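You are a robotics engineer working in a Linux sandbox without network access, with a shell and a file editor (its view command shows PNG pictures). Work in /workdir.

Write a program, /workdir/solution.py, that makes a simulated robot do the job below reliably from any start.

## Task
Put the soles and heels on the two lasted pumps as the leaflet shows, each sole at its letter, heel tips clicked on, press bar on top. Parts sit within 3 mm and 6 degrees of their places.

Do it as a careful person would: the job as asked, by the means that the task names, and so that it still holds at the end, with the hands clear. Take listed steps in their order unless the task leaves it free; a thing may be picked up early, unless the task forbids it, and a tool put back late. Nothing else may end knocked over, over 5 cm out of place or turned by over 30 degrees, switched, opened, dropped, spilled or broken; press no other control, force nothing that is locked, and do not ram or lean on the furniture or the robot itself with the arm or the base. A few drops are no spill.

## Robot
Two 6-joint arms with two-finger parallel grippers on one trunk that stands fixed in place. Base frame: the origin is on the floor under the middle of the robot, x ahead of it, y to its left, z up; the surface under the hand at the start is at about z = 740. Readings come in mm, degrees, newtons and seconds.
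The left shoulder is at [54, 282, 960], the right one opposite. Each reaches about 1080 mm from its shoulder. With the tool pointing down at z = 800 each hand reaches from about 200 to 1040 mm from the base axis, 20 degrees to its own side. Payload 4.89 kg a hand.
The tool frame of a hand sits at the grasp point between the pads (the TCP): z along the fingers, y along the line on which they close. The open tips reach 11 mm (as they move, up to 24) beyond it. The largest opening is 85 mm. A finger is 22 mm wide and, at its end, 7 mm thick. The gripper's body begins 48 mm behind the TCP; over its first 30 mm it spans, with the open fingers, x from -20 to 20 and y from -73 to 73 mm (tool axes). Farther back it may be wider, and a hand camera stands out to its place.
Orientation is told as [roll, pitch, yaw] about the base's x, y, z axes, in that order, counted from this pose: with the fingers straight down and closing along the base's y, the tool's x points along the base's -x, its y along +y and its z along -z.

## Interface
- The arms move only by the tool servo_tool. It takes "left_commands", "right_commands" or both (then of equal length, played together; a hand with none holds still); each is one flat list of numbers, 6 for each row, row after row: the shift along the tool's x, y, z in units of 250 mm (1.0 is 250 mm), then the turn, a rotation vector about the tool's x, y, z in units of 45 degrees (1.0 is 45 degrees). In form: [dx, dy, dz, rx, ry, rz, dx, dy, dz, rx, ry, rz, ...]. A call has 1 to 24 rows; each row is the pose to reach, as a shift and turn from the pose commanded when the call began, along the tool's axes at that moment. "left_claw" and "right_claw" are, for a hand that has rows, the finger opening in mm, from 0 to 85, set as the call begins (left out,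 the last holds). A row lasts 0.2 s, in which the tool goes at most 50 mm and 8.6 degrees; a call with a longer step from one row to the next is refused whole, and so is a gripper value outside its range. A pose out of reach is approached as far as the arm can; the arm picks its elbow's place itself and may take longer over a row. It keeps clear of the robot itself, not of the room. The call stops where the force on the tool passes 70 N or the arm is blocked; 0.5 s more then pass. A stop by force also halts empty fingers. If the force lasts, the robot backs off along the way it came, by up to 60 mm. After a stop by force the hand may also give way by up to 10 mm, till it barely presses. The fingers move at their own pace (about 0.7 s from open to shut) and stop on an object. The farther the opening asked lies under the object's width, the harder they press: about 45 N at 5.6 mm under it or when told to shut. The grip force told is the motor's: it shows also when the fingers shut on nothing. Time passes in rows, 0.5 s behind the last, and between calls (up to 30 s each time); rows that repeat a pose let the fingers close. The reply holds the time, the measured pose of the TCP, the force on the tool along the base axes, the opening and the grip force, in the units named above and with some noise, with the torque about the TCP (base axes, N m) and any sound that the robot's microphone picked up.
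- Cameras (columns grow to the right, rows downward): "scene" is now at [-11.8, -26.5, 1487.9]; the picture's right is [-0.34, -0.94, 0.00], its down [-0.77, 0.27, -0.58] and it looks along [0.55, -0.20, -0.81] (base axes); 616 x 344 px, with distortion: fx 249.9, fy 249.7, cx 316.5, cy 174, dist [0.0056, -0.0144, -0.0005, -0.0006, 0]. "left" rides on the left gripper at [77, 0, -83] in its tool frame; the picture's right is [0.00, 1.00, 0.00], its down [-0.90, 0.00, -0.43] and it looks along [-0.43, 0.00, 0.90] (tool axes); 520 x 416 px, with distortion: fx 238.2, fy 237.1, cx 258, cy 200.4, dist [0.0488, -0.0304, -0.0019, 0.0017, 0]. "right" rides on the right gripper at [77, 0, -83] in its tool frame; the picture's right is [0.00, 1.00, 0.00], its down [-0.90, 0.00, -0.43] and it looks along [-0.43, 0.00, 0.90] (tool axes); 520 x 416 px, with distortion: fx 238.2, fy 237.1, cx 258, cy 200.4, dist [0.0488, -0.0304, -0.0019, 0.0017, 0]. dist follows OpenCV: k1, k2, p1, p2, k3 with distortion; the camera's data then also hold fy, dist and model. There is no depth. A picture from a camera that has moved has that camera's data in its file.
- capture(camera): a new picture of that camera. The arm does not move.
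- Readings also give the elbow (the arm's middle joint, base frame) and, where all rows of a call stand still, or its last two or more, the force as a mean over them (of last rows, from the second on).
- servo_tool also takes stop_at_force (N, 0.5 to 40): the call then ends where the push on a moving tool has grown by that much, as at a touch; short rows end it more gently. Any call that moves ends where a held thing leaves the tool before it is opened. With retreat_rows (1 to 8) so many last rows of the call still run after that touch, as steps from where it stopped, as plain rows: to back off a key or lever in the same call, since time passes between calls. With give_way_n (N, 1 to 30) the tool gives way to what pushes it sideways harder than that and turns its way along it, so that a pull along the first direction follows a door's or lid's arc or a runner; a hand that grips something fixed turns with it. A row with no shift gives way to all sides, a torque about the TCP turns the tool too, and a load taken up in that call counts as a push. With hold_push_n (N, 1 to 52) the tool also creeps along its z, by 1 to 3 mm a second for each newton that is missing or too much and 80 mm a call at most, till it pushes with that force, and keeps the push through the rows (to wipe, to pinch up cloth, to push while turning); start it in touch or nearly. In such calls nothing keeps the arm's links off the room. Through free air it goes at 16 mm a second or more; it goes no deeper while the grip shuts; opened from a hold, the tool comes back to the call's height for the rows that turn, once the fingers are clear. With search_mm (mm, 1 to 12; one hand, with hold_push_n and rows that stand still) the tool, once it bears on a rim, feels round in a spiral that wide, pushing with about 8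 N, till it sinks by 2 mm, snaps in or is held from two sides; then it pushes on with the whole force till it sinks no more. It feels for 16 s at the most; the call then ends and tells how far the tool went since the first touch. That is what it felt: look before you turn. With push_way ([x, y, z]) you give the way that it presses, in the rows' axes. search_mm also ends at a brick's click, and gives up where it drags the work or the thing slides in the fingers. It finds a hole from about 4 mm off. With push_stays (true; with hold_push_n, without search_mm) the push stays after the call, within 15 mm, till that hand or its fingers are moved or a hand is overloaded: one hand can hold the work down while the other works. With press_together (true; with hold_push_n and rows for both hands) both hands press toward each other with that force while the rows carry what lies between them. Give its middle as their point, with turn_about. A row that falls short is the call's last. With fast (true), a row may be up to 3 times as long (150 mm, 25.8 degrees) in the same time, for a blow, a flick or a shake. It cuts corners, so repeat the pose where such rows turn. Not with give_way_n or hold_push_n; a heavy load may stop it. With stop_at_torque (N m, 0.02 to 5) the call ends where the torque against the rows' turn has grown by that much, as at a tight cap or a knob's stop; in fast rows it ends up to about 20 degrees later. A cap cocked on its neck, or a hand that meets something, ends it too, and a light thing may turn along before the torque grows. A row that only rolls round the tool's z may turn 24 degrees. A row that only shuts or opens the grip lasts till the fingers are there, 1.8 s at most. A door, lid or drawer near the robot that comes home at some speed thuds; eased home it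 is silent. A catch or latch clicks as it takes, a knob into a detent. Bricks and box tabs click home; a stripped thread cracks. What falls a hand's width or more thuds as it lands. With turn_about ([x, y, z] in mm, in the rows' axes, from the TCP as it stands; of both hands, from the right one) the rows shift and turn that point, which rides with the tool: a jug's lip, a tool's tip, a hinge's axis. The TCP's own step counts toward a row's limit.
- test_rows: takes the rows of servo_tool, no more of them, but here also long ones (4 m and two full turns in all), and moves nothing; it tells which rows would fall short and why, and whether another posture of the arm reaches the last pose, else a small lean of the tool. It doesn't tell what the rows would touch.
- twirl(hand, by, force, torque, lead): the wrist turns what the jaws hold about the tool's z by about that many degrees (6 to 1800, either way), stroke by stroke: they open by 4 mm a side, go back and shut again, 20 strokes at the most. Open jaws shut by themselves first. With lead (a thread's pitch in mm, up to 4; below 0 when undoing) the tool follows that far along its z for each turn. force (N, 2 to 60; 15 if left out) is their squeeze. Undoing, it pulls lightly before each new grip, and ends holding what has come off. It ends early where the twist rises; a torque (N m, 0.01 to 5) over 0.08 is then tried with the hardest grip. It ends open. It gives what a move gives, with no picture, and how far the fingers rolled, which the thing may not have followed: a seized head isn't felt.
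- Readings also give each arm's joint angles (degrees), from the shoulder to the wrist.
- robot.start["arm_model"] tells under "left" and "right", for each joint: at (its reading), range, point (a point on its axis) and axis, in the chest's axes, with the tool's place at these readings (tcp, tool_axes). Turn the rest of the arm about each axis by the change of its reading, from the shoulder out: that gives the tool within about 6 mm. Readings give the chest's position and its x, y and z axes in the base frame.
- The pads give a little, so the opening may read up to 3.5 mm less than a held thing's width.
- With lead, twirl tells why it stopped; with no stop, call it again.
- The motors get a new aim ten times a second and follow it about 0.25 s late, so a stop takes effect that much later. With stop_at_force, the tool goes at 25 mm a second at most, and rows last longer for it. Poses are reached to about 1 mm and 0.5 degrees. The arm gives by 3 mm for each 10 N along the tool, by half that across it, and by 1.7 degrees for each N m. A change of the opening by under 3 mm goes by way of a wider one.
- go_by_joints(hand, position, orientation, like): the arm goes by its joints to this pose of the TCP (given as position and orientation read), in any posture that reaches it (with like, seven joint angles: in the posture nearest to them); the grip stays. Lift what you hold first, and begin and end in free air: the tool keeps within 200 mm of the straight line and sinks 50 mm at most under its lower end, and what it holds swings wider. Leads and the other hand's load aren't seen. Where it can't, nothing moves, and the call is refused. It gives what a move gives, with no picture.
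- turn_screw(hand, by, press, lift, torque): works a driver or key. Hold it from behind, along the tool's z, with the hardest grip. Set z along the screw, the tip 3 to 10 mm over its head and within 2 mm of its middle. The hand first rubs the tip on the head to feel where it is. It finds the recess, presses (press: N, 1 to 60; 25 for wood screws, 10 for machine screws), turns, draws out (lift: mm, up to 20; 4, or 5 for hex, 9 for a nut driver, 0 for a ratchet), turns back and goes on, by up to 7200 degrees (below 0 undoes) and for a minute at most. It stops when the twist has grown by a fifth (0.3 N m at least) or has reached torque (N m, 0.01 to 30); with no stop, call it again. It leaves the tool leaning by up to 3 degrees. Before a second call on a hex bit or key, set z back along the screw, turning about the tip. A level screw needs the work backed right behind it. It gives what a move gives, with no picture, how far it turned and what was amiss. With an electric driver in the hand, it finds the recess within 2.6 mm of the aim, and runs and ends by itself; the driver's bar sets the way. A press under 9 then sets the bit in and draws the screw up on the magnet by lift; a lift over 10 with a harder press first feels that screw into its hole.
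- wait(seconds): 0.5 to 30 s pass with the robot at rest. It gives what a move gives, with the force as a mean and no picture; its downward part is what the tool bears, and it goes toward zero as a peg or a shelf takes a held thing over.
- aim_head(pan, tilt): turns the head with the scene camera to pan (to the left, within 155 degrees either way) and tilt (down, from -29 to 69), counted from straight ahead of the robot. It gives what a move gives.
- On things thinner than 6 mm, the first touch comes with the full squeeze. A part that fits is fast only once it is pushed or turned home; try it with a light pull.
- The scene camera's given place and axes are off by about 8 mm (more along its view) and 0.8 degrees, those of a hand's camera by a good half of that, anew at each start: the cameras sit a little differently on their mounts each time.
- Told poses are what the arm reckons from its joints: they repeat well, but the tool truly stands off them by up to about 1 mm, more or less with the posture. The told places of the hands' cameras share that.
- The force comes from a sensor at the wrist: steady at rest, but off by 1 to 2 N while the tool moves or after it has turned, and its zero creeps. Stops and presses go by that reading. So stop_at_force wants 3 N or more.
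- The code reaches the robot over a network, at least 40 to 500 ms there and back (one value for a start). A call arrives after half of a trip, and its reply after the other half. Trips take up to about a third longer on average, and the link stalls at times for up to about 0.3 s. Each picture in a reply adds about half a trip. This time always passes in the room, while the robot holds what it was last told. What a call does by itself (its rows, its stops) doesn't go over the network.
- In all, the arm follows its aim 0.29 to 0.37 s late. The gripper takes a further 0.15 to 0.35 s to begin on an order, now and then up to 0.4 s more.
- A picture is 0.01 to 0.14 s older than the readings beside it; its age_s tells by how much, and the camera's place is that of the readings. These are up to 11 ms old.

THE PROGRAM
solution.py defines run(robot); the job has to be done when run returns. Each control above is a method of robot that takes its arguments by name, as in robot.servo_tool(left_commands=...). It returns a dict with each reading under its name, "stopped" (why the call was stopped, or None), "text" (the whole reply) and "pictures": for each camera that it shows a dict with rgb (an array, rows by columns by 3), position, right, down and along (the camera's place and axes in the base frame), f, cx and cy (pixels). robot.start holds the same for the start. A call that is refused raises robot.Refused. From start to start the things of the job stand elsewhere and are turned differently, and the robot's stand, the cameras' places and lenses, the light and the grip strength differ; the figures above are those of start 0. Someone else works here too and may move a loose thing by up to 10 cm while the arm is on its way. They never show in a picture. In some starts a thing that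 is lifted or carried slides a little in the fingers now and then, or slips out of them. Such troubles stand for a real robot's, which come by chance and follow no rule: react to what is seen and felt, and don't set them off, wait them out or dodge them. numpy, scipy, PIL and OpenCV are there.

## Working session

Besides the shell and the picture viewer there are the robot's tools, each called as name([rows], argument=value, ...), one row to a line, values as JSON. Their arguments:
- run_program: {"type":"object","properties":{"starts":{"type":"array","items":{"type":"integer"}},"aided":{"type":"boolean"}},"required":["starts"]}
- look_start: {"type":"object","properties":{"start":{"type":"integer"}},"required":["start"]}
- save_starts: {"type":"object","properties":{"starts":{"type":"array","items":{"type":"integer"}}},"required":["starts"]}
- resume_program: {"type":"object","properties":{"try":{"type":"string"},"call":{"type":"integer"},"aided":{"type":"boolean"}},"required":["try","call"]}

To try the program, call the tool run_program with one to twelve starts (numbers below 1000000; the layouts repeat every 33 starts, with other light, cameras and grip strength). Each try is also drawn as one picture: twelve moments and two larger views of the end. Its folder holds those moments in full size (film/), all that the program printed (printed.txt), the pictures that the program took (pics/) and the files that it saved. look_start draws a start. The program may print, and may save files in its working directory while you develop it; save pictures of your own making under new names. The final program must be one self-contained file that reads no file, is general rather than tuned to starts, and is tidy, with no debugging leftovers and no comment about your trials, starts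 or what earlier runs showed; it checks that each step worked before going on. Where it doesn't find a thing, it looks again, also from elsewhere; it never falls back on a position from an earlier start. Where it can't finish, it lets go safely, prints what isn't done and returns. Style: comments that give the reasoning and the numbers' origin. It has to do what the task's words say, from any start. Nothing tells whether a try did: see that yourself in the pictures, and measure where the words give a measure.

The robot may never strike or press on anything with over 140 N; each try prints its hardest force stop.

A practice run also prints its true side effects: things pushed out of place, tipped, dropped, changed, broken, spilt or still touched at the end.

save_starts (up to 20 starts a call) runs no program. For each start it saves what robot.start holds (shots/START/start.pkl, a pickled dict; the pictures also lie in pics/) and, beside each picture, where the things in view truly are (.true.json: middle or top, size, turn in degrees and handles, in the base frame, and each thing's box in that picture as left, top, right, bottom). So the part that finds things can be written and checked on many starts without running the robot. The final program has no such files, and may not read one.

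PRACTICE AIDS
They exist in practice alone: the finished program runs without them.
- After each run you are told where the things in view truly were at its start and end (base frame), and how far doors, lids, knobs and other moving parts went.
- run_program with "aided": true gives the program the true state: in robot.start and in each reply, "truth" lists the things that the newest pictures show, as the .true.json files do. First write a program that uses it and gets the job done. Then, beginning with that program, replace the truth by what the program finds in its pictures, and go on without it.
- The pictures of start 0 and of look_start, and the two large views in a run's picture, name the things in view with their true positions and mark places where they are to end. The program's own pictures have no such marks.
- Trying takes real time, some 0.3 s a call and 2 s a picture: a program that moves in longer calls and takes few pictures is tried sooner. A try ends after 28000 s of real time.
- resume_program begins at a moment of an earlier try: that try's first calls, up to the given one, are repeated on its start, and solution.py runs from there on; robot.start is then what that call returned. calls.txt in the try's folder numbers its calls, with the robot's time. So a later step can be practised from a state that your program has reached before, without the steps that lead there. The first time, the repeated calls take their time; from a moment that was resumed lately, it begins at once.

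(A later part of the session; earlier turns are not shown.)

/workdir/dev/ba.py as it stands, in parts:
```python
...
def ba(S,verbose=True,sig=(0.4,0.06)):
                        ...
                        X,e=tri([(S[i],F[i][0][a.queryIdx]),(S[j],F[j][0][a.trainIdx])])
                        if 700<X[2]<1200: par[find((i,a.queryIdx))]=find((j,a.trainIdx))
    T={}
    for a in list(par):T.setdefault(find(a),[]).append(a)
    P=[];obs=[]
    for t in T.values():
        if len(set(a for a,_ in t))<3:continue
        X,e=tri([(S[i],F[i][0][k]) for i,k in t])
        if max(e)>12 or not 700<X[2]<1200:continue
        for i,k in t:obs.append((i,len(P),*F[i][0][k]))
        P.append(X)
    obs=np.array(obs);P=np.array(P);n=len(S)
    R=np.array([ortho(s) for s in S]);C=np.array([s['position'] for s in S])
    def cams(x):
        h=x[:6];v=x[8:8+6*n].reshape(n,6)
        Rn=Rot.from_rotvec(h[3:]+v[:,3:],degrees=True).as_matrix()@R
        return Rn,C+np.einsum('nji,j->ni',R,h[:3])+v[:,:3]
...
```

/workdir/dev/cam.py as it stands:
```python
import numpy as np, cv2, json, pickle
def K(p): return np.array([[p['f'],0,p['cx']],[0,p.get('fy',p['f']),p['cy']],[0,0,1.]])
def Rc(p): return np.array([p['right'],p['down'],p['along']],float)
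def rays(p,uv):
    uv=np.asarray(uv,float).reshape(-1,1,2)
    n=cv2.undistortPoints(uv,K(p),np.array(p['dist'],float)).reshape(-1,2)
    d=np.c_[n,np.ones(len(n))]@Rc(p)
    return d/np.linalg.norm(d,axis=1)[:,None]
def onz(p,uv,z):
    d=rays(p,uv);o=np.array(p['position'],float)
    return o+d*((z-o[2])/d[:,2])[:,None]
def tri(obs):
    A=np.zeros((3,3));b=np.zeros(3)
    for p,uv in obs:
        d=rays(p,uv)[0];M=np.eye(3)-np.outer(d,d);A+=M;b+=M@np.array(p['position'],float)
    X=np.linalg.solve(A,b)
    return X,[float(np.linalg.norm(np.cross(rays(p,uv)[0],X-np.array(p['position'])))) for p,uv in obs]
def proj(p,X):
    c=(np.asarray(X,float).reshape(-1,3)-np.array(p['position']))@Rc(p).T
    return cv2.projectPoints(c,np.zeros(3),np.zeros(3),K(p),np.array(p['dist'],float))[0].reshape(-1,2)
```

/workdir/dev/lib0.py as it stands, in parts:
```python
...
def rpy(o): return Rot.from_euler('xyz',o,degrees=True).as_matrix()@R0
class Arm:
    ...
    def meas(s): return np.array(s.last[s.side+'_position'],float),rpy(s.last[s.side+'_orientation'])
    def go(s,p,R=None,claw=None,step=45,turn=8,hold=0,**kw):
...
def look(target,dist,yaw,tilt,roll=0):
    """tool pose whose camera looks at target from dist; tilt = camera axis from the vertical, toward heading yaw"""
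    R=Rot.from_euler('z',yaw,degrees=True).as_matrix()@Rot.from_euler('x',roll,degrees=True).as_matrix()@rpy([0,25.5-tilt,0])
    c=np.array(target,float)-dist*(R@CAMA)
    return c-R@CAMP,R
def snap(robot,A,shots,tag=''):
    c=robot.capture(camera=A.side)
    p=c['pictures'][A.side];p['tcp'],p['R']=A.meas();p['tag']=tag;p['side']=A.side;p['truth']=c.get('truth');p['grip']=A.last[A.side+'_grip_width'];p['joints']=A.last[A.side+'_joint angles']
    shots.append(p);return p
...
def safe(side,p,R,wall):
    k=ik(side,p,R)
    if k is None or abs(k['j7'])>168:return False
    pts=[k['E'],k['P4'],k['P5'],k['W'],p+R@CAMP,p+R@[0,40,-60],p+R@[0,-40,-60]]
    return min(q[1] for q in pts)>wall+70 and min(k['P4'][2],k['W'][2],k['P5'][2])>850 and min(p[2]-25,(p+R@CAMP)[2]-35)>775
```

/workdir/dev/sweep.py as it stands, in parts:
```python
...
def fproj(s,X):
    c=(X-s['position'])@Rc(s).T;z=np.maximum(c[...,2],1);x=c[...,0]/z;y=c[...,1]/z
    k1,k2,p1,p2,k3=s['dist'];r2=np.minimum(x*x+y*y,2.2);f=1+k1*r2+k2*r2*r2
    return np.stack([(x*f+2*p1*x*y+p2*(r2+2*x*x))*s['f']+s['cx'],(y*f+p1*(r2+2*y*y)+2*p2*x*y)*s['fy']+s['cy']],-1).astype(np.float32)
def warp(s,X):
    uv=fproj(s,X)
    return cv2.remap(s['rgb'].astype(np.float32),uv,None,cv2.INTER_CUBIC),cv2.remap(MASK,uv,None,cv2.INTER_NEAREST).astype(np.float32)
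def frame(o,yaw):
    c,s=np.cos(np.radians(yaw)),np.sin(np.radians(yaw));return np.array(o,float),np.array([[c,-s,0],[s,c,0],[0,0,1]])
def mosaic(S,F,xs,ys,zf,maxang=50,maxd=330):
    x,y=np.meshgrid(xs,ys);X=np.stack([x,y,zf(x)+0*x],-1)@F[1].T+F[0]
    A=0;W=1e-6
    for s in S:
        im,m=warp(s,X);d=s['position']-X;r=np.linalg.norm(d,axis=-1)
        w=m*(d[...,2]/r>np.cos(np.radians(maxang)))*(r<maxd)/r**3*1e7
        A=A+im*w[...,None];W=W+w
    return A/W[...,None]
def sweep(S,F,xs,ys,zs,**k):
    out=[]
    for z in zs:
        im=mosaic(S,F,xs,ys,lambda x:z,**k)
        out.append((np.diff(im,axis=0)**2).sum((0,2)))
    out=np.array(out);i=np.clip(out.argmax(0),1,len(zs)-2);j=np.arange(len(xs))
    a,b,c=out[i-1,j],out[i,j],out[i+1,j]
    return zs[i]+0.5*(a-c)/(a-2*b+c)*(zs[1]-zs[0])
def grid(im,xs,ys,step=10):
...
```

View /workdir/dev/a.png

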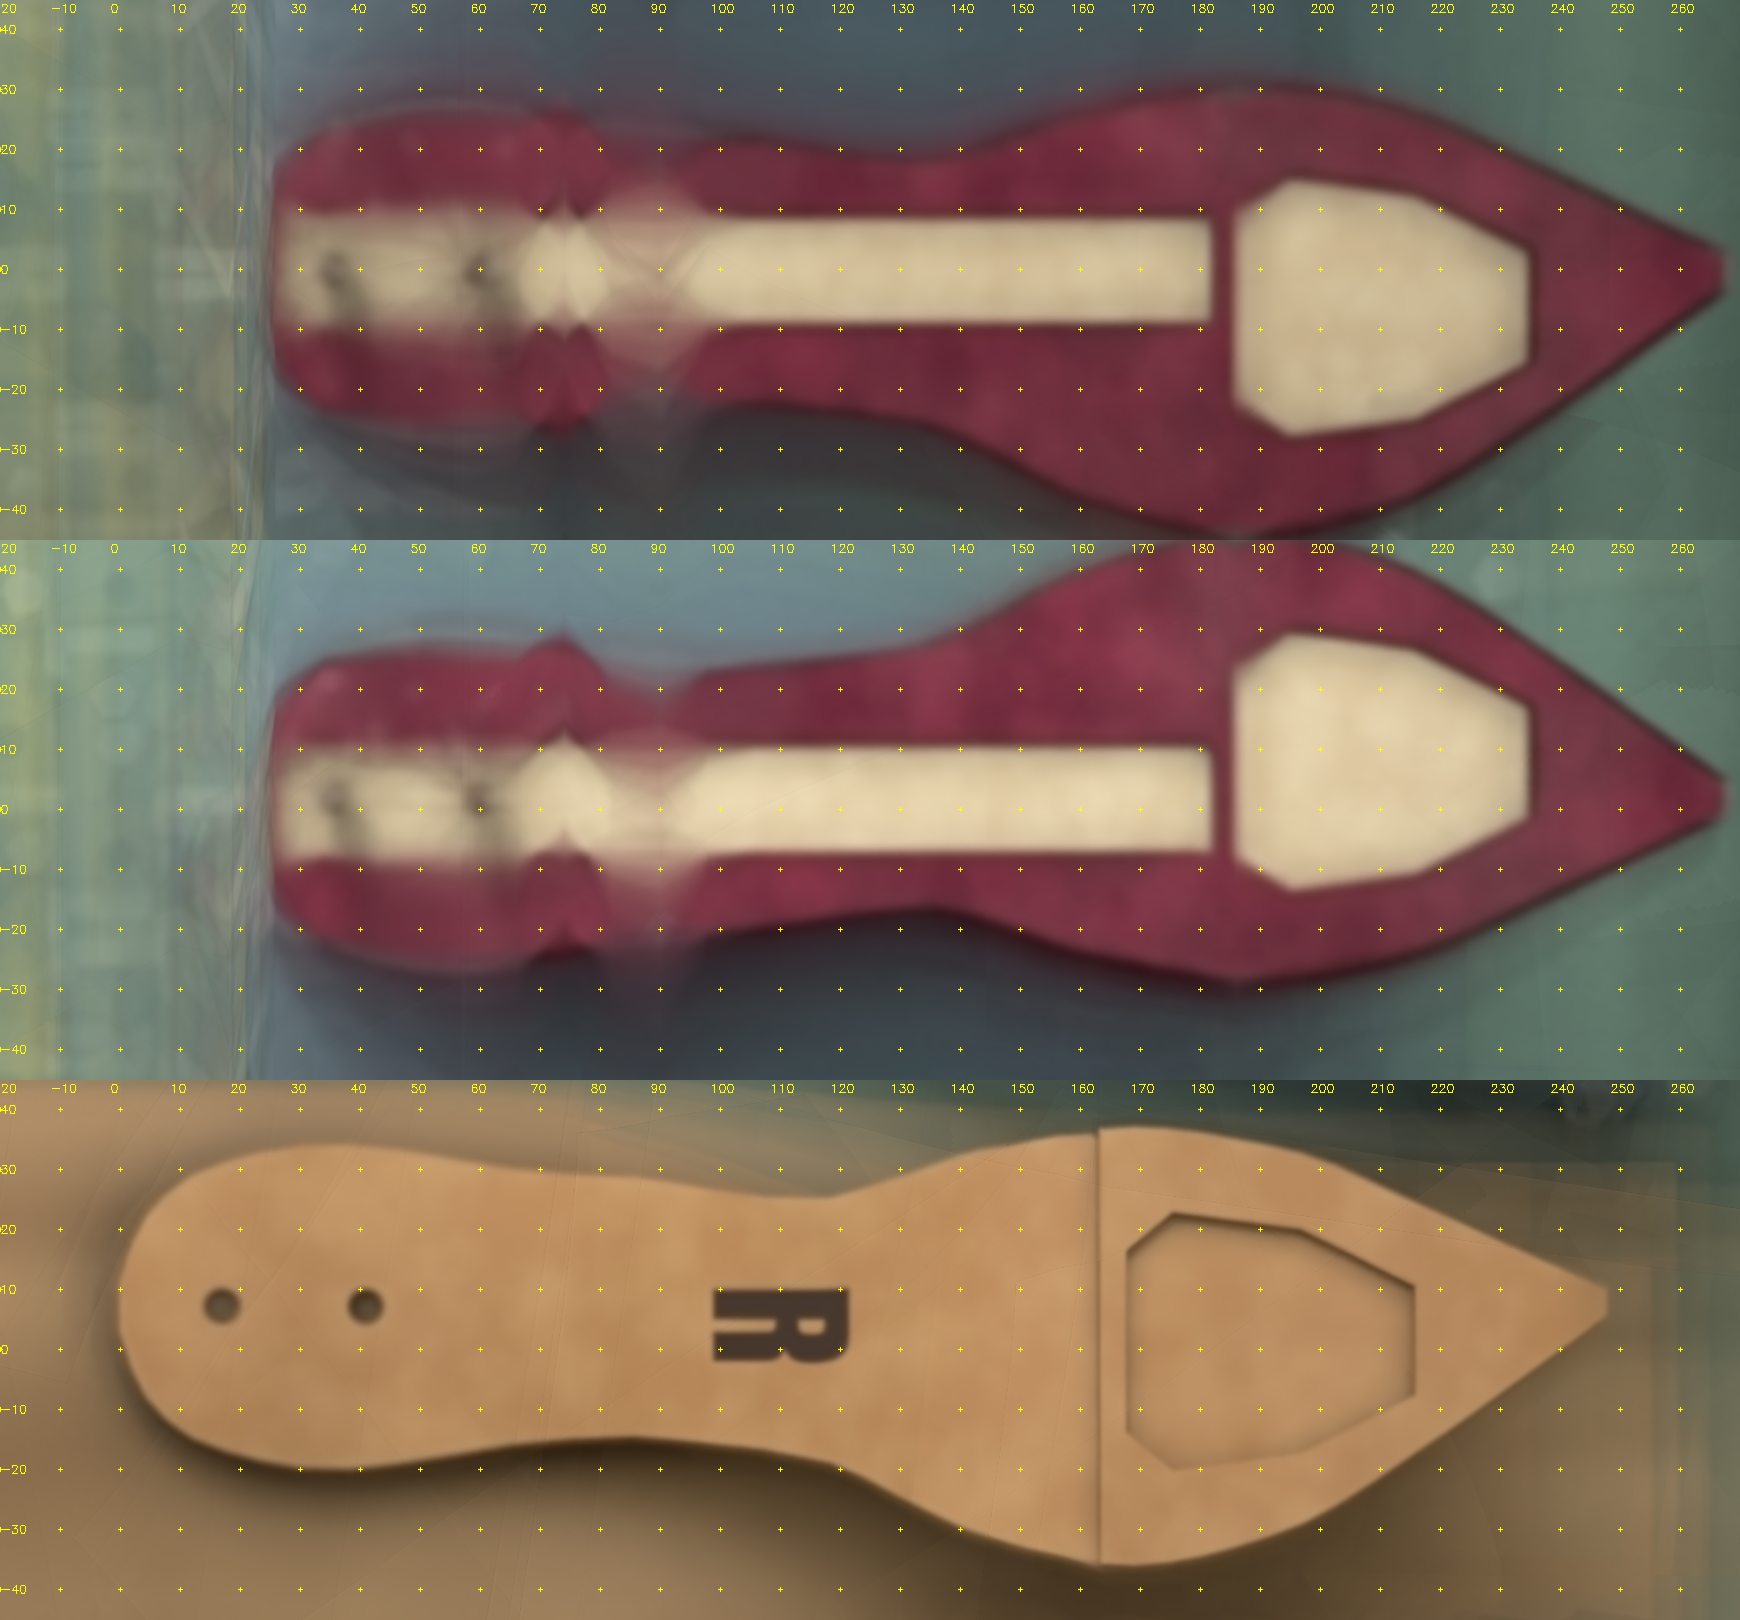

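```bash
cd /workdir; python3 - <<'E'
import sys; sys.path.insert(0,'dev')
from sweep import *
np.set_printoptions(linewidth=200,suppress=True,precision=1)
out=[]
for f in ('dev/jig0.pkl','dev/parts28.pkl'):
    S=pickle.load(open(f,'rb'))
    X=np.arange(200,1100,1.);Y=np.arange(-750,350,1.)
    out.append(grid(mosaic(S,frame([0,0,0],0),X,Y,lambda x:740,maxang=60,maxd=700),X,Y,50))
cv2.imwrite('dev/a.png',np.hstack(out))
for s in range(33):
    p=pickle.load(open(f'shots/{s}/start.pkl','rb'));c=p['chest position'];p=p['pictures']['scene']
    X=np.arange(150,1200,2.);Y=np.arange(-1000,400,2.);x,y=np.meshgrid(X,Y)
    im=cv2.remap(p['rgb'].astype(np.float32),fproj(p,np.stack([x,y,740+0*x],-1)),None,cv2.INTER_LINEAR)+1
    g=(im[...,1]>1.1*im[...,0])&(im[...,1]>0.97*im[...,2])
    g=cv2.morphologyEx(g.astype(np.uint8),cv2.MORPH_OPEN,np.ones((5,5)))
    a=np.nonzero(g.sum(1)>15)[0];b=np.nonzero(g.sum(0)>100)[0]
    im=cv2.remap(p['rgb'].astype(np.float32),fproj(p,np.stack([x,y,835+0*x],-1)),None,cv2.INTER_LINEAR)+1
    m=((im[...,0]>1.8*im[...,1])&(im[...,2]>im[...,1])&(im[...,0]>40)).astype(np.uint8)
    n,l,st,ce=cv2.connectedComponentsWithStats(cv2.morphologyEx(m,cv2.MORPH_CLOSE,np.ones((9,9))));k=1+np.argsort(-st[1:,4])[:2]
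    mm=np.isin(l,k);x0=x[mm].min();jy=y[mm&(x<x0+90)].mean()
    print(s,c,'wall y',Y[a[0]],'x',X[b[0]],X[b[-1]],'jig',x0,round(jy),'d',round(Y[a[0]]-jy))
E
```

```text
0 [0.1, -0.0, 960.0] wall y -996.0 x 190.0 1034.0 jig 550.0 -163 d -833
1 [0.1, 0.0, 959.9] wall y -694.0 x 196.0 1006.0 jig 538.0 -211 d -483
2 [0.1, -0.1, 960.0] wall y -898.0 x 178.0 984.0 jig 516.0 -411 d -487
3 [0.1, -0.0, 960.0] wall y -676.0 x 330.0 916.0 jig 520.0 -213 d -463
4 [0.0, 0.1, 960.1] wall y -714.0 x 184.0 1034.0 jig 538.0 -208 d -506
5 [0.1, -0.1, 960.0] wall y -764.0 x 182.0 970.0 jig 514.0 -284 d -480
6 [0.1, 0.1, 959.9] wall y -754.0 x 170.0 1002.0 jig 526.0 -261 d -493
7 [0.1, -0.0, 960.0] wall y -752.0 x 184.0 994.0 jig 524.0 -263 d -489
8 [0.2, 0.0, 960.0] wall y -772.0 x 186.0 1034.0 jig 534.0 -285 d -487
9 [-0.0, -0.1, 959.8] wall y -694.0 x 168.0 968.0 jig 514.0 -210 d -484
10 [0.1, -0.0, 960.0] wall y -678.0 x 200.0 980.0 jig 528.0 -208 d -470
11 [0.0, 0.1, 960.0] wall y -702.0 x 188.0 1000.0 jig 532.0 -216 d -486
12 [-0.0, -0.1, 960.0] wall y -694.0 x 200.0 1008.0 jig 534.0 -215 d -479
13 [-0.1, -0.1, 960.0] wall y -690.0 x 192.0 1000.0 jig 534.0 -207 d -483
14 [0.1, -0.1, 960.1] wall y -650.0 x 194.0 1028.0 jig 544.0 -164 d -486
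15 [0.1, -0.1, 959.8] wall y -714.0 x 172.0 976.0 jig 512.0 -223 d -491
16 [-0.0, 0.0, 959.9] wall y -786.0 x 188.0 982.0 jig 522.0 -304 d -482
17 [-0.2, 0.1, 960.0] wall y -720.0 x 182.0 1032.0 jig 542.0 -219 d -501
18 [0.0, -0.0, 960.1] wall y -984.0 x 192.0 992.0 jig 528.0 -310 d -674
19 [-0.1, -0.2, 960.1] wall y -710.0 x 200.0 1022.0 jig 542.0 -221 d -489
20 [-0.0, 0.1, 960.1] wall y -868.0 x 200.0 992.0 jig 526.0 -393 d -475
21 [0.1, -0.2, 960.1] wall y -982.0 x 192.0 1054.0 jig 552.0 -205 d -777
22 [0.2, -0.0, 960.1] wall y -942.0 x 184.0 1000.0 jig 528.0 -232 d -710
23 [-0.1, 0.0, 959.9] wall y -662.0 x 194.0 1032.0 jig 548.0 -166 d -496
24 [-0.1, -0.1, 960.0] wall y -912.0 x 200.0 998.0 jig 538.0 -200 d -712
25 [0.1, 0.2, 960.2] wall y -996.0 x 202.0 1020.0 jig 546.0 -263 d -733
26 [-0.0, -0.0, 959.9] wall y -870.0 x 174.0 978.0 jig 520.0 -205 d -665
27 [0.1, -0.1, 960.0] wall y -708.0 x 210.0 1022.0 jig 550.0 -210 d -498
28 [0.1, -0.1, 960.0] wall y -630.0 x 194.0 982.0 jig 520.0 -164 d -466
29 [0.0, 0.1, 960.2] wall y -646.0 x 192.0 1018.0 jig 542.0 -162 d -484
30 [-0.2, -0.1, 960.0] wall y -928.0 x 180.0 998.0 jig 532.0 -165 d -763
31 [-0.1, 0.0, 960.0] wall y -984.0 x 192.0 1012.0 jig 540.0 -293 d -691
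32 [0.0, -0.0, 960.2] wall y -718.0 x 182.0 1016.0 jig 538.0 -206 d -512
```

View /workdir/dev/a.png

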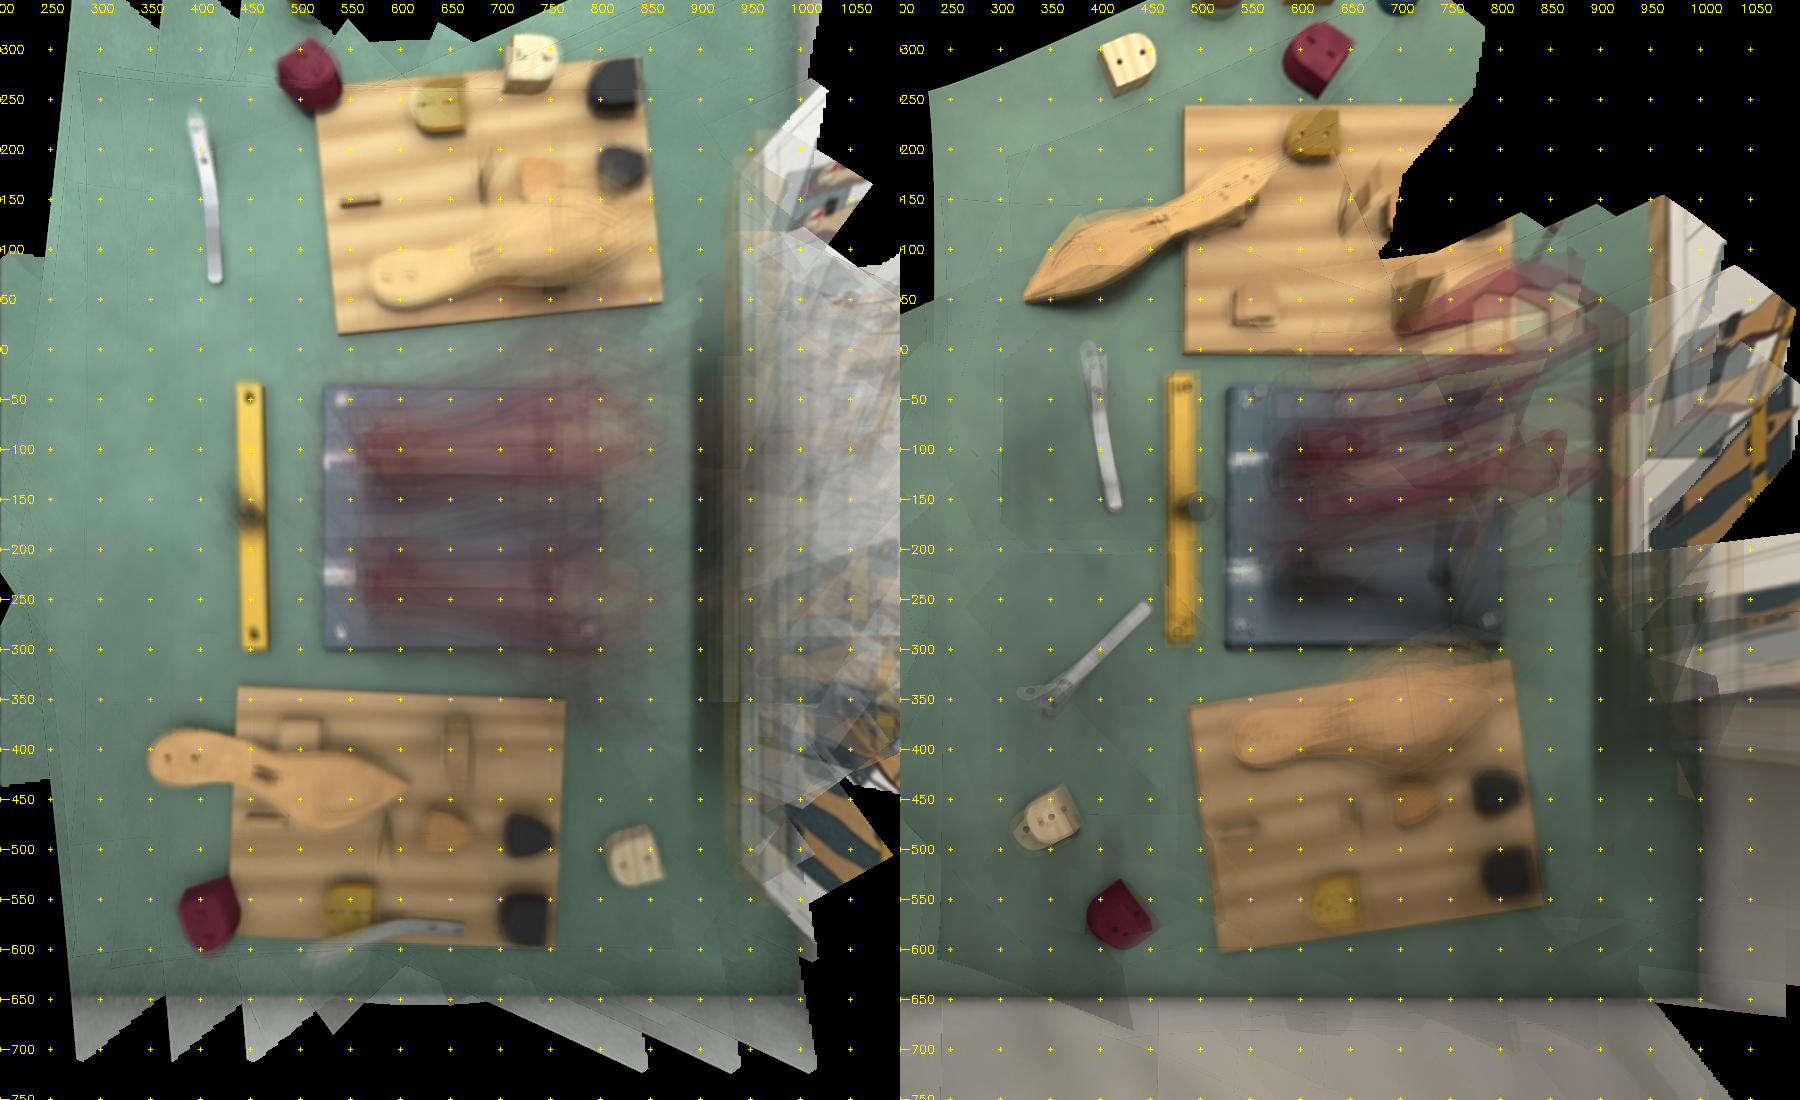

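```bash
cd /workdir; cat dev/lib0.py > solution.py; cat >> solution.py <<'E'
def run(robot):
    L=Arm(robot,'left');A=Arm(robot,'right')
    shots=[]
    A.go([450,-400,1100])
    T=[('lift',[426,279,750],150),('block',[607,283,754],150),('trim',[601,197,758],160),('tip',[769,197,760],160),('pad',[771,119,759],170),('cork',[693,119,757],175),('board',[620,90,760],230),('sole',[440,95,758],200)]
    for name,c,d in T:
        L.go([L.p[0],L.p[1],950]);L.go([c[0]-40,c[1],950],rpy([0,0,0]),hold=3);snap(robot,L,shots,name+'_top')
        V=[(0,10),(0,25),(0,50),(45,25),(90,25),(130,25),(0,30),(-45,25),(-90,25),(-90,55),(-140,25),(-175,25),(-90,10)]
        if c[0]>750:V=[v for v in V if v[1]>=25]
        for yaw,tilt in V:
            p,R=look(c,d,yaw,tilt)
            if not safe('left',p,R,-650):continue
            r=L.go(p,R,hold=3)
            if r['stopped']: print(name,yaw,tilt)
            snap(robot,L,shots,name)
    L.go([L.p[0],L.p[1],1000]);L.go([560,-50,1000],rpy([0,0,-45]),hold=3);snap(robot,L,shots,'pins_top')
    for c,d,yaw,tilt in [([587,-115,870],140,0,25),([587,-115,870],140,0,0),([587,-115,870],140,-90,25),([587,-115,870],140,-90,60),([587,-115,865],110,-90,80),([587,-115,870],140,-45,70),([587,-115,870],150,0,60),([700,-115,870],200,0,30),([745,-52,900],150,-60,60),([745,-52,900],150,-60,80),([660,-115,820],260,-80,75),([660,-115,820],260,-50,75),([660,-115,820],260,-20,70)]:
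        p,R=look(c,d,yaw,tilt)
        if not safe('left',p,R,-650):continue
        L.go(p,R,hold=3);snap(robot,L,shots,'pins')
    L.go([450,0,1050]);L.go([400,100,1100],rpy([0,0,-60]),hold=3);snap(robot,L,shots,'grip_top')
    for yaw in (-90,0):
        A.go([450,-200,980],rpy([0,0,yaw]))
        L.go(*look([450,-200,1040],230,-90,85),hold=3)
        for w in ((85,60,40,20,0) if yaw else (85,)):
            r=A.go(A.p,claw=w,hold=8);p=snap(robot,L,shots,'grip');p['other']=(A.meas(),r['right_grip_width'])
    print([(i,s['tag']) for i,s in enumerate(shots) if s['tag'].endswith('top')],len(shots))
    pickle.dump(shots,open('shots.pkl','wb'))
    own=[]
    L.go([400,200,1100]);A.go([300,-200,850])
    for w in (85,60,40,14,0):
        A.go(A.p,claw=w,hold=12);snap(robot,A,own)
    pickle.dump(own,open('own.pkl','wb'))
    for w in (85,70,55,40,25,12,0):
        A.go([300,-200,775],claw=w,hold=8)
        r=A.go([300,-200,745],step=1.5,stop_at_force=4)
        print(w,r['right_grip_width'],r['right_position'],r['right_wrist_force'],r['t'])
    print(r['text'])
E
```

```text
(no output)
```

run_program(starts=[28], aided=true)

```text
start 28: the program ran to its end; ended at 480 s after 292 calls; force stops 0; side effects: none; picture: runs/007_start28/film.png
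truly, at the start (base frame, mm): steel shank middle [402.0, -92.0, 752.0], turned -170.0 degrees; cork filler middle [693.0, 119.0, 755.0], turned -90.0 degrees; left outsole middle [440.0, 95.0, 758.0], turned 115.0 degrees; grip pad middle [771.0, 119.0, 756.0], turned -90.0 degrees; heel block middle [607.0, 283.0, 748.0], turned -125.0 degrees; heel trim middle [601.0, 197.0, 756.0], turned -90.0 degrees; heel lift middle [426.0, 279.0, 746.0], turned 113.0 degrees; steel shank middle [397.0, -305.0, 752.0], turned -46.0 degrees; cork filler middle [714.0, -452.0, 755.0], turned -82.0 degrees; right outsole middle [653.0, -384.0, 774.0], turned -82.0 degrees; grip pad middle [792.0, -441.0, 756.0], turned -82.0 degrees; heel block middle [413.0, -566.0, 748.0], turned -53.0 degrees; heel trim middle [634.0, -543.0, 756.0], turned -82.0 degrees; heel lift middle [348.0, -469.0, 746.0], turned -63.0 degrees; press bar middle [477.0, -160.0, 758.0], turned -90.0 degrees; heel tip middle [769.0, 197.0, 758.0], turned -90.0 degrees
truly, at the end (base frame, mm): steel shank middle [402.0, -92.0, 752.0], turned -170.0 degrees; cork filler middle [693.0, 119.0, 755.0], turned -90.0 degrees; left outsole middle [440.0, 95.0, 758.0], turned 115.0 degrees; grip pad middle [771.0, 119.0, 756.0], turned -90.0 degrees; heel block middle [607.0, 283.0, 748.0], turned -125.0 degrees; heel trim middle [601.0, 197.0, 756.0], turned -90.0 degrees; heel lift middle [426.0, 279.0, 746.0], turned 113.0 degrees; steel shank middle [397.0, -305.0, 752.0], turned -46.0 degrees; cork filler middle [714.0, -452.0, 755.0], turned -82.0 degrees; right outsole middle [653.0, -384.0, 774.0], turned -82.0 degrees; grip pad middle [792.0, -441.0, 756.0], turned -82.0 degrees; heel block middle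 [413.0, -566.0, 748.0], turned -53.0 degrees; heel trim middle [634.0, -543.0, 756.0], turned -82.0 degrees; heel lift middle [348.0, -469.0, 746.0], turned -63.0 degrees; press bar middle [477.0, -160.0, 758.0], turned -90.0 degrees; heel tip middle [769.0, 197.0, 758.0], turned -90.0 degrees
ped in row 18 (right hand): the force on the tool changed by as much as was asked; the commanded pose now lies on the row's line, as far along as the tool got
85 85.1 [299.9, -199.2, 751.2] [-0.2, 0.1, 0.3] 446.6
STOP stopped in row 14 (right hand): the force on the tool changed by as much as was asked; the commanded pose now lies on the row's line, as far along as the tool got
70 70.1 [299.7, -200.2, 756.6] [0.5, -0.2, 1.1] 452.8
STOP stopped in row 12 (right hand): the force on the tool changed by as much as was asked; the commanded pose now lies on the row's line, as far along as the tool got
55 55.0 [300.3, -199.9, 760.2] [-0.1, 0.0, 0.3] 458.5
STOP stopped in row 11 (right hand): the force on the tool changed by as much as was asked; the commanded pose now lies on the row's line, as far along as the tool got
40 40.3 [299.8, -199.8, 762.7] [-0.1, 0.1, 0.8] 464.0
STOP stopped in row 10 (right hand): the force on the tool changed by as much as was asked; the commanded pose now lies on the row's line, as far along as the tool got
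25 25.0 [299.7, -200.3, 764.2] [0.3, -0.2, 0.2] 469.3
STOP stopped in row 10 (right hand): the force on the tool changed by as much as was asked; the commanded pose now lies on the row's line, as far along as the tool got
12 11.5 [300.2, -200.2, 764.7] [0.2, -0.2, 0.7] 474.5
STOP stopped in row 9 (right hand): the force on the tool changed by as much as was asked; the commanded pose now lies on the row's line, as far along as the tool got
0 0.0 [300.2, -200.1, 764.3] [-0.1, 0.3, 1.0] 479.6
t: 479.6
left_position: [400.4, 200.5, 1100.8]
left_orientation: [-0.2, -59.5, -89.9]
left_wrist_force: [-0.9, -1.7, -0.7]
left_ft_torque: [-0.05, -0.08, -0.04]
left_grip_width: 85.1
left_grasp_force: 0.1
left_joint angles: [-21.3, -21.4, 0.0, 123.1, 69.9, 36.7, -127.6]
left_elbow: [-82.1, 357.1, 1355.9]
right_position: [300.2, -200.1, 764.3]
right_orientation: [0.1, -0.1, -0.2]
right_wrist_force: [-0.1, 0.3, 1.0]
right_ft_torque: [-0.02, -0.07, 0.01]
right_grip_width: 0.0
right_grasp_force: 17.3
right_joint angles: [18.1, 10.0, 0.0, 151.8, 161.9, 89.9, 18.3]
right_elbow: [128.0, -390.2, 1379.1]
right joints allow a turn about the tool's z of: [150.0, -190.0]
chest position: [0.1, -0.1, 960.0]
chest axes: [[1.0, 0.0, 0.0], [0.0, 1.0, 0.0], [0.0, 0.0, 1.0]]
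head pan, tilt: [-9.2, 53.8]
stopped in row 9 (right hand): the force on the tool changed by as much as was asked; the commanded pose now lies on the row's line, as far along as the tool got
```

```bash
cd /workdir; grep -v "^[lr]" runs/007_start28/printed.txt | head -4 | cut -c1-300; python3 dev/ba.py runs/007_start28/shots.pkl dev/left28.pkl | grep med | cut -c1-200; python3 - <<'E'
import sys; sys.path.insert(0,'dev')
from sweep import *
np.set_printoptions(linewidth=200,suppress=True,precision=1)
S=pickle.load(open('dev/left28.pkl','rb'))
out=[]
for name,c,yaw,z in [('lift',[426,279],113,752),('block',[607,283],-125,756),('trim',[601,197],-90,758),('tip',[769,197],-90,762),('pad',[771,119],-90,759),('cork',[693,119],-90,757)]:
    F=frame(c+[0],yaw+90);V=[s for s in S if s['tag']==name]
    zz=sweep(V,F,np.arange(-12,13,6.),np.arange(-32,32,.25),np.arange(z-4,z+4,.5));print(name,len(V),zz)
    X=np.arange(-32,32,.1)
    out.append(grid(255*(np.clip(mosaic(V,F,X,X,lambda x:np.median(zz),maxang=40),0,255)/255)**.75,X,X,5))
cv2.imwrite('dev/a.png',np.vstack([np.hstack(out[:3]),np.hstack(out[3:])]))
E
```

```text
[(0, 'lift_top'), (10, 'block_top'), (23, 'trim_top'), (37, 'tip_top'), (49, 'pad_top'), (61, 'cork_top'), (75, 'board_top'), (89, 'sole_top'), (103, 'pins_top'), (117, 'grip_top')] 124
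STOP stopped in row 18 (right hand): the force on the tool changed by as much as was asked; the commanded pose now lies on the row's line, as far along as the tool got
85 85.1 [299.9, -199.2, 751.2] [-0.2, 0.1, 0.3] 446.6
STOP stopped in row 14 (right hand): the force on the tool changed by as much as was asked; the commanded pose now lies on the row's line, as far along as the tool got
4188 849 med nan h [nan nan nan nan nan nan nan nan] sd [nan nan nan nan nan nan] v [nan nan nan nan nan nan]/workdir/dev/ba.py:62: RuntimeWarning: overflow encountered in cast
  d=np.zeros(len(x));d[q]=1e-3;J[:,q]=(res(x+d)-r)/1e-3
Traceback (most recent call last):
  File "/workdir/dev/ba.py", line 84, in <module>
    P,v=ba(S)
        ~~^^^
  File "/workdir/dev/ba.py", line 59, in ba
    r=res(x);m_=2*len(obs)
  File "/workdir/dev/ba.py", line 56, in res
    uv=cv2.projectPoints(c,np.zeros(3),np.zeros(3),K(S[0]),np.array(S[0]['dist'],float))[0].reshape(-1,2)+x[6:8]
       ^^^^^^^^^^^^^^^^^^^^^^^^^^^^^^^^^^^^^^^^^^^^^^^^^^^^^^^^^^^^^^^^^^^^^^^^^^^^^^^^^^^^^^^^^^^^
AttributeError: 'NoneType' object has no attribute 'reshape'
Traceback (most recent call last):
  File "<stdin>", line 4, in <module>
FileNotFoundError: [Errno 2] No such file or directory: 'dev/left28.pkl'
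```

View /workdir/dev/a.png

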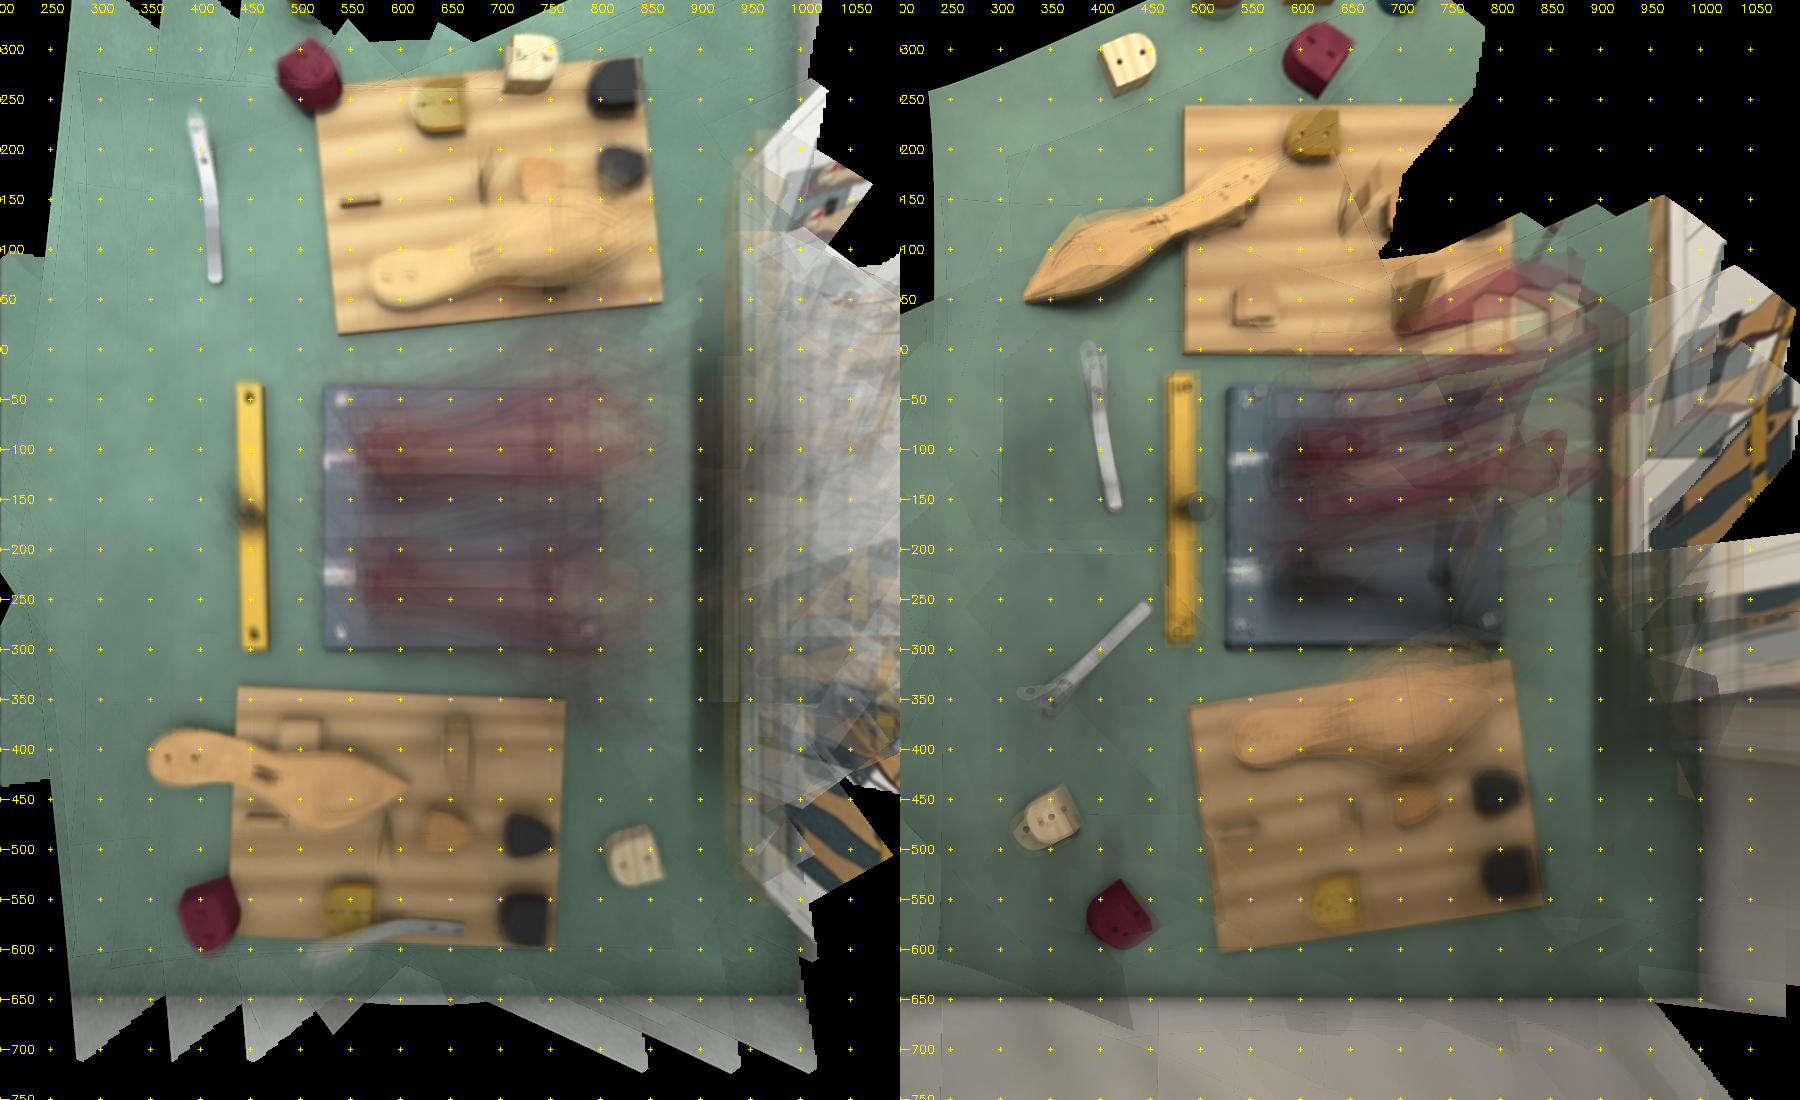

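```bash
cd /workdir; sed -i 's/        if max(e)>12 or not 700<X\[2\]<1200:continue/        if max(e)>12 or not 700<X[2]<950 or np.std([F[i][2][k] for i,k in t],axis=0).max()<0.05 or min((X-S[i]["position"])@S[i]["along"] for i,k in t)<60:continue/' dev/ba.py; python3 dev/ba.py runs/007_start28/shots.pkl dev/left28.pkl | grep med | cut -c1-200; python3 - <<'E'
import sys; sys.path.insert(0,'dev')
from sweep import *
np.set_printoptions(linewidth=200,suppress=True,precision=1)
S=pickle.load(open('dev/left28.pkl','rb'))
out=[]
for name,c,yaw,z in [('lift',[426,279],113,752),('block',[607,283],-125,756),('trim',[601,197],-90,758),('tip',[769,197],-90,762),('pad',[771,119],-90,759),('cork',[693,119],-90,757)]:
    F=frame(c+[0],yaw+90);V=[s for s in S if s['tag']==name]
    zz=sweep(V,F,np.arange(-12,13,6.),np.arange(-32,32,.25),np.arange(z-4,z+4,.5));print(name,len(V),zz)
    X=np.arange(-32,32,.125)
    out.append(grid(255*(np.clip(mosaic(V,F,X,X,lambda x:np.median(zz),maxang=40),0,255)/255)**.75,X,X,5))
cv2.imwrite('dev/a.png',np.vstack([np.hstack(out[:3]),np.hstack(out[3:])]))
E
```

```text
2879 570 med 0.255281439593571 h [-1.63 -5.01  0.26  0.62 -0.04 -0.18 -0.   -0.  ] sd [0.07 0.12 0.16 0.02 0.02 0.02] v [0.18 0.17 0.2  0.02 0.02 0.02]
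2482 570 med 0.20899514627276328 h [-1.62 -5.01  0.29  0.62 -0.03 -0.18 -0.   -0.  ] sd [0.07 0.12 0.16 0.02 0.02 0.02] v [0.17 0.16 0.19 0.02 0.02 0.02]
2407 570 med 0.19719136074441584 h [-1.63 -5.02  0.27  0.63 -0.04 -0.18 -0.   -0.  ] sd [0.07 0.12 0.17 0.02 0.02 0.02] v [0.17 0.15 0.19 0.01 0.02 0.02]
lift 9 [753.2 753.2 753.1 753.2 753.2]
block 12 [757.2 754.8 755.3 755.1 757.3]
trim 13 [759.2 759.5 759.1 759.1 759.2]
tip 11 [762.  761.8 761.8 760.5 760.4]
pad 11 [758.3 758.  758.2 758.4 758.5]
cork 13 [757.6 757.9 757.6 757.9 757.6]
```

View /workdir/dev/a.png

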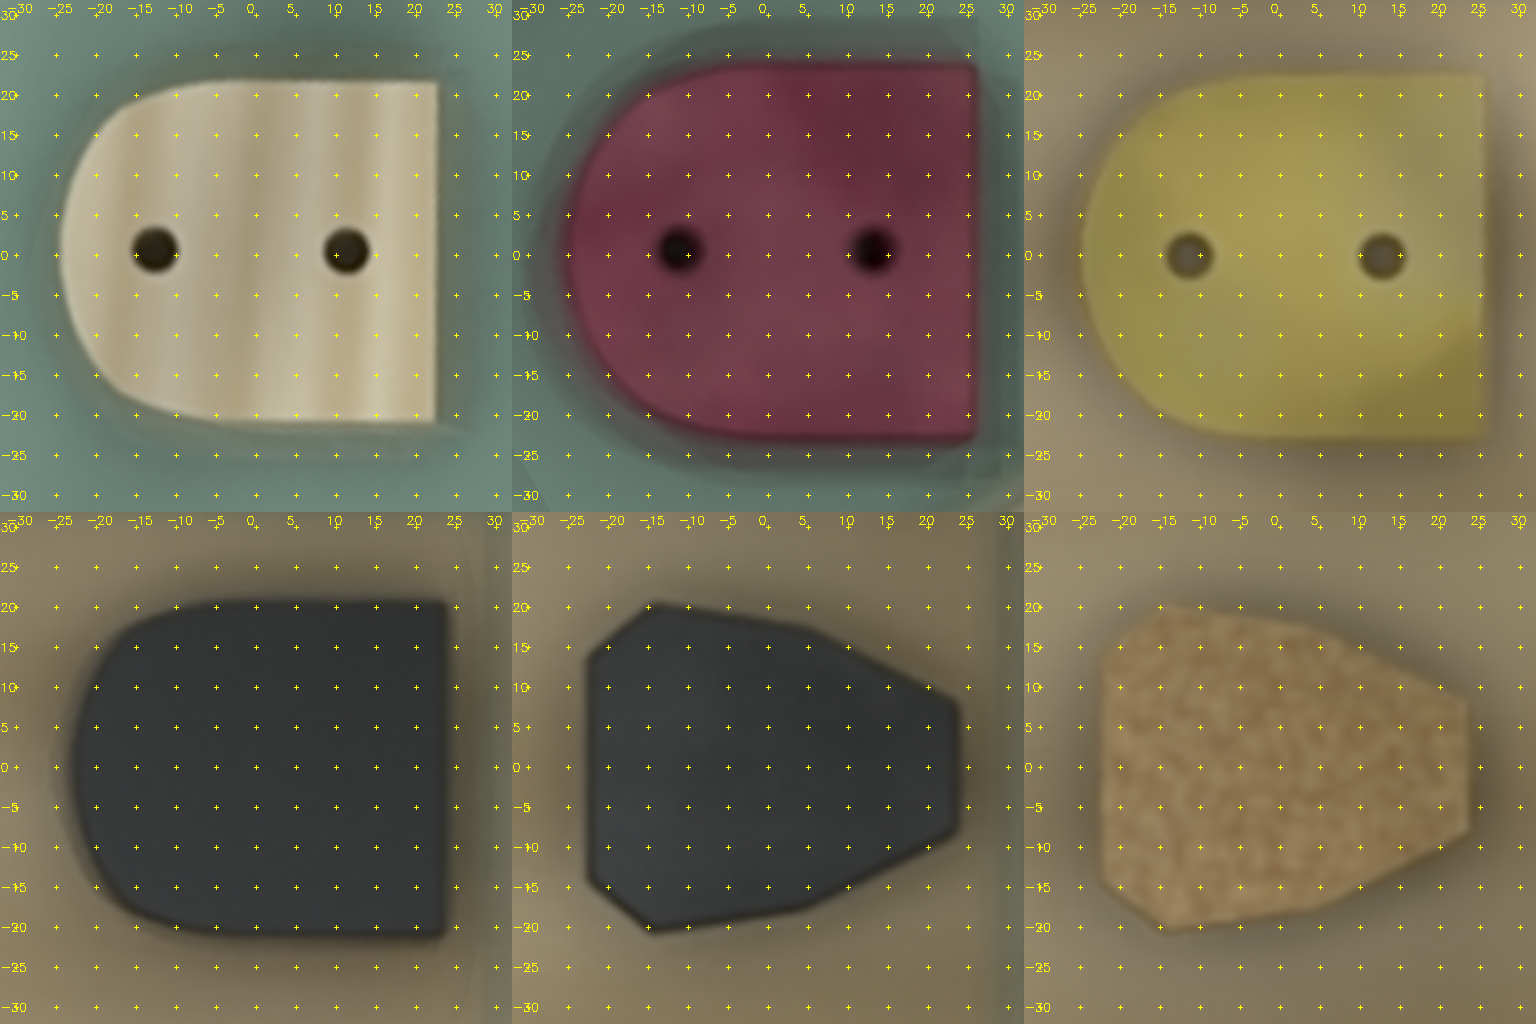

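```bash
cd /workdir; python3 - <<'E'
import sys; sys.path.insert(0,'dev')
from sweep import *
S=pickle.load(open('dev/left28.pkl','rb'))
def plane(s,o,a,b,X,Y,step):
    x,y=np.meshgrid(X,Y);P=np.array(o,float)+x[...,None]*np.array(a)+y[...,None]*np.array(b)
    return grid(255*(np.clip(warp(s,P)[0],0,255)/255)**.6,X,Y,step)
r1=[plane(S[108],[558,-115,835],[1,0,0],[0,0,1],np.arange(-5,65,.125),np.arange(-10,55,.125),5),
    plane(S[114],[558,-115,740],[1,0,0],[0,0,1],np.arange(-40,280,.4),np.arange(-8,200,.4),20),
    plane(S[113],[750,-52,900],[1,0,0],[0,0,1],np.arange(-22,22,.125),np.arange(-25,40,.125),5)]
r2=[plane(S[i],S[i]['other'][0][0],[1,0,0],[0,0,1],np.arange(-107,107,.5),np.arange(-40,200,.5),20) for i in (118,120,122,123)]
print([a.shape for a in r1+r2])
cv2.imwrite('dev/b.png',np.vstack([np.hstack(r1),np.hstack(r2)]))
E
```

```text
[(520, 560, 3), (520, 800, 3), (520, 352, 3), (480, 428, 3), (480, 428, 3), (480, 428, 3), (480, 428, 3)]
```

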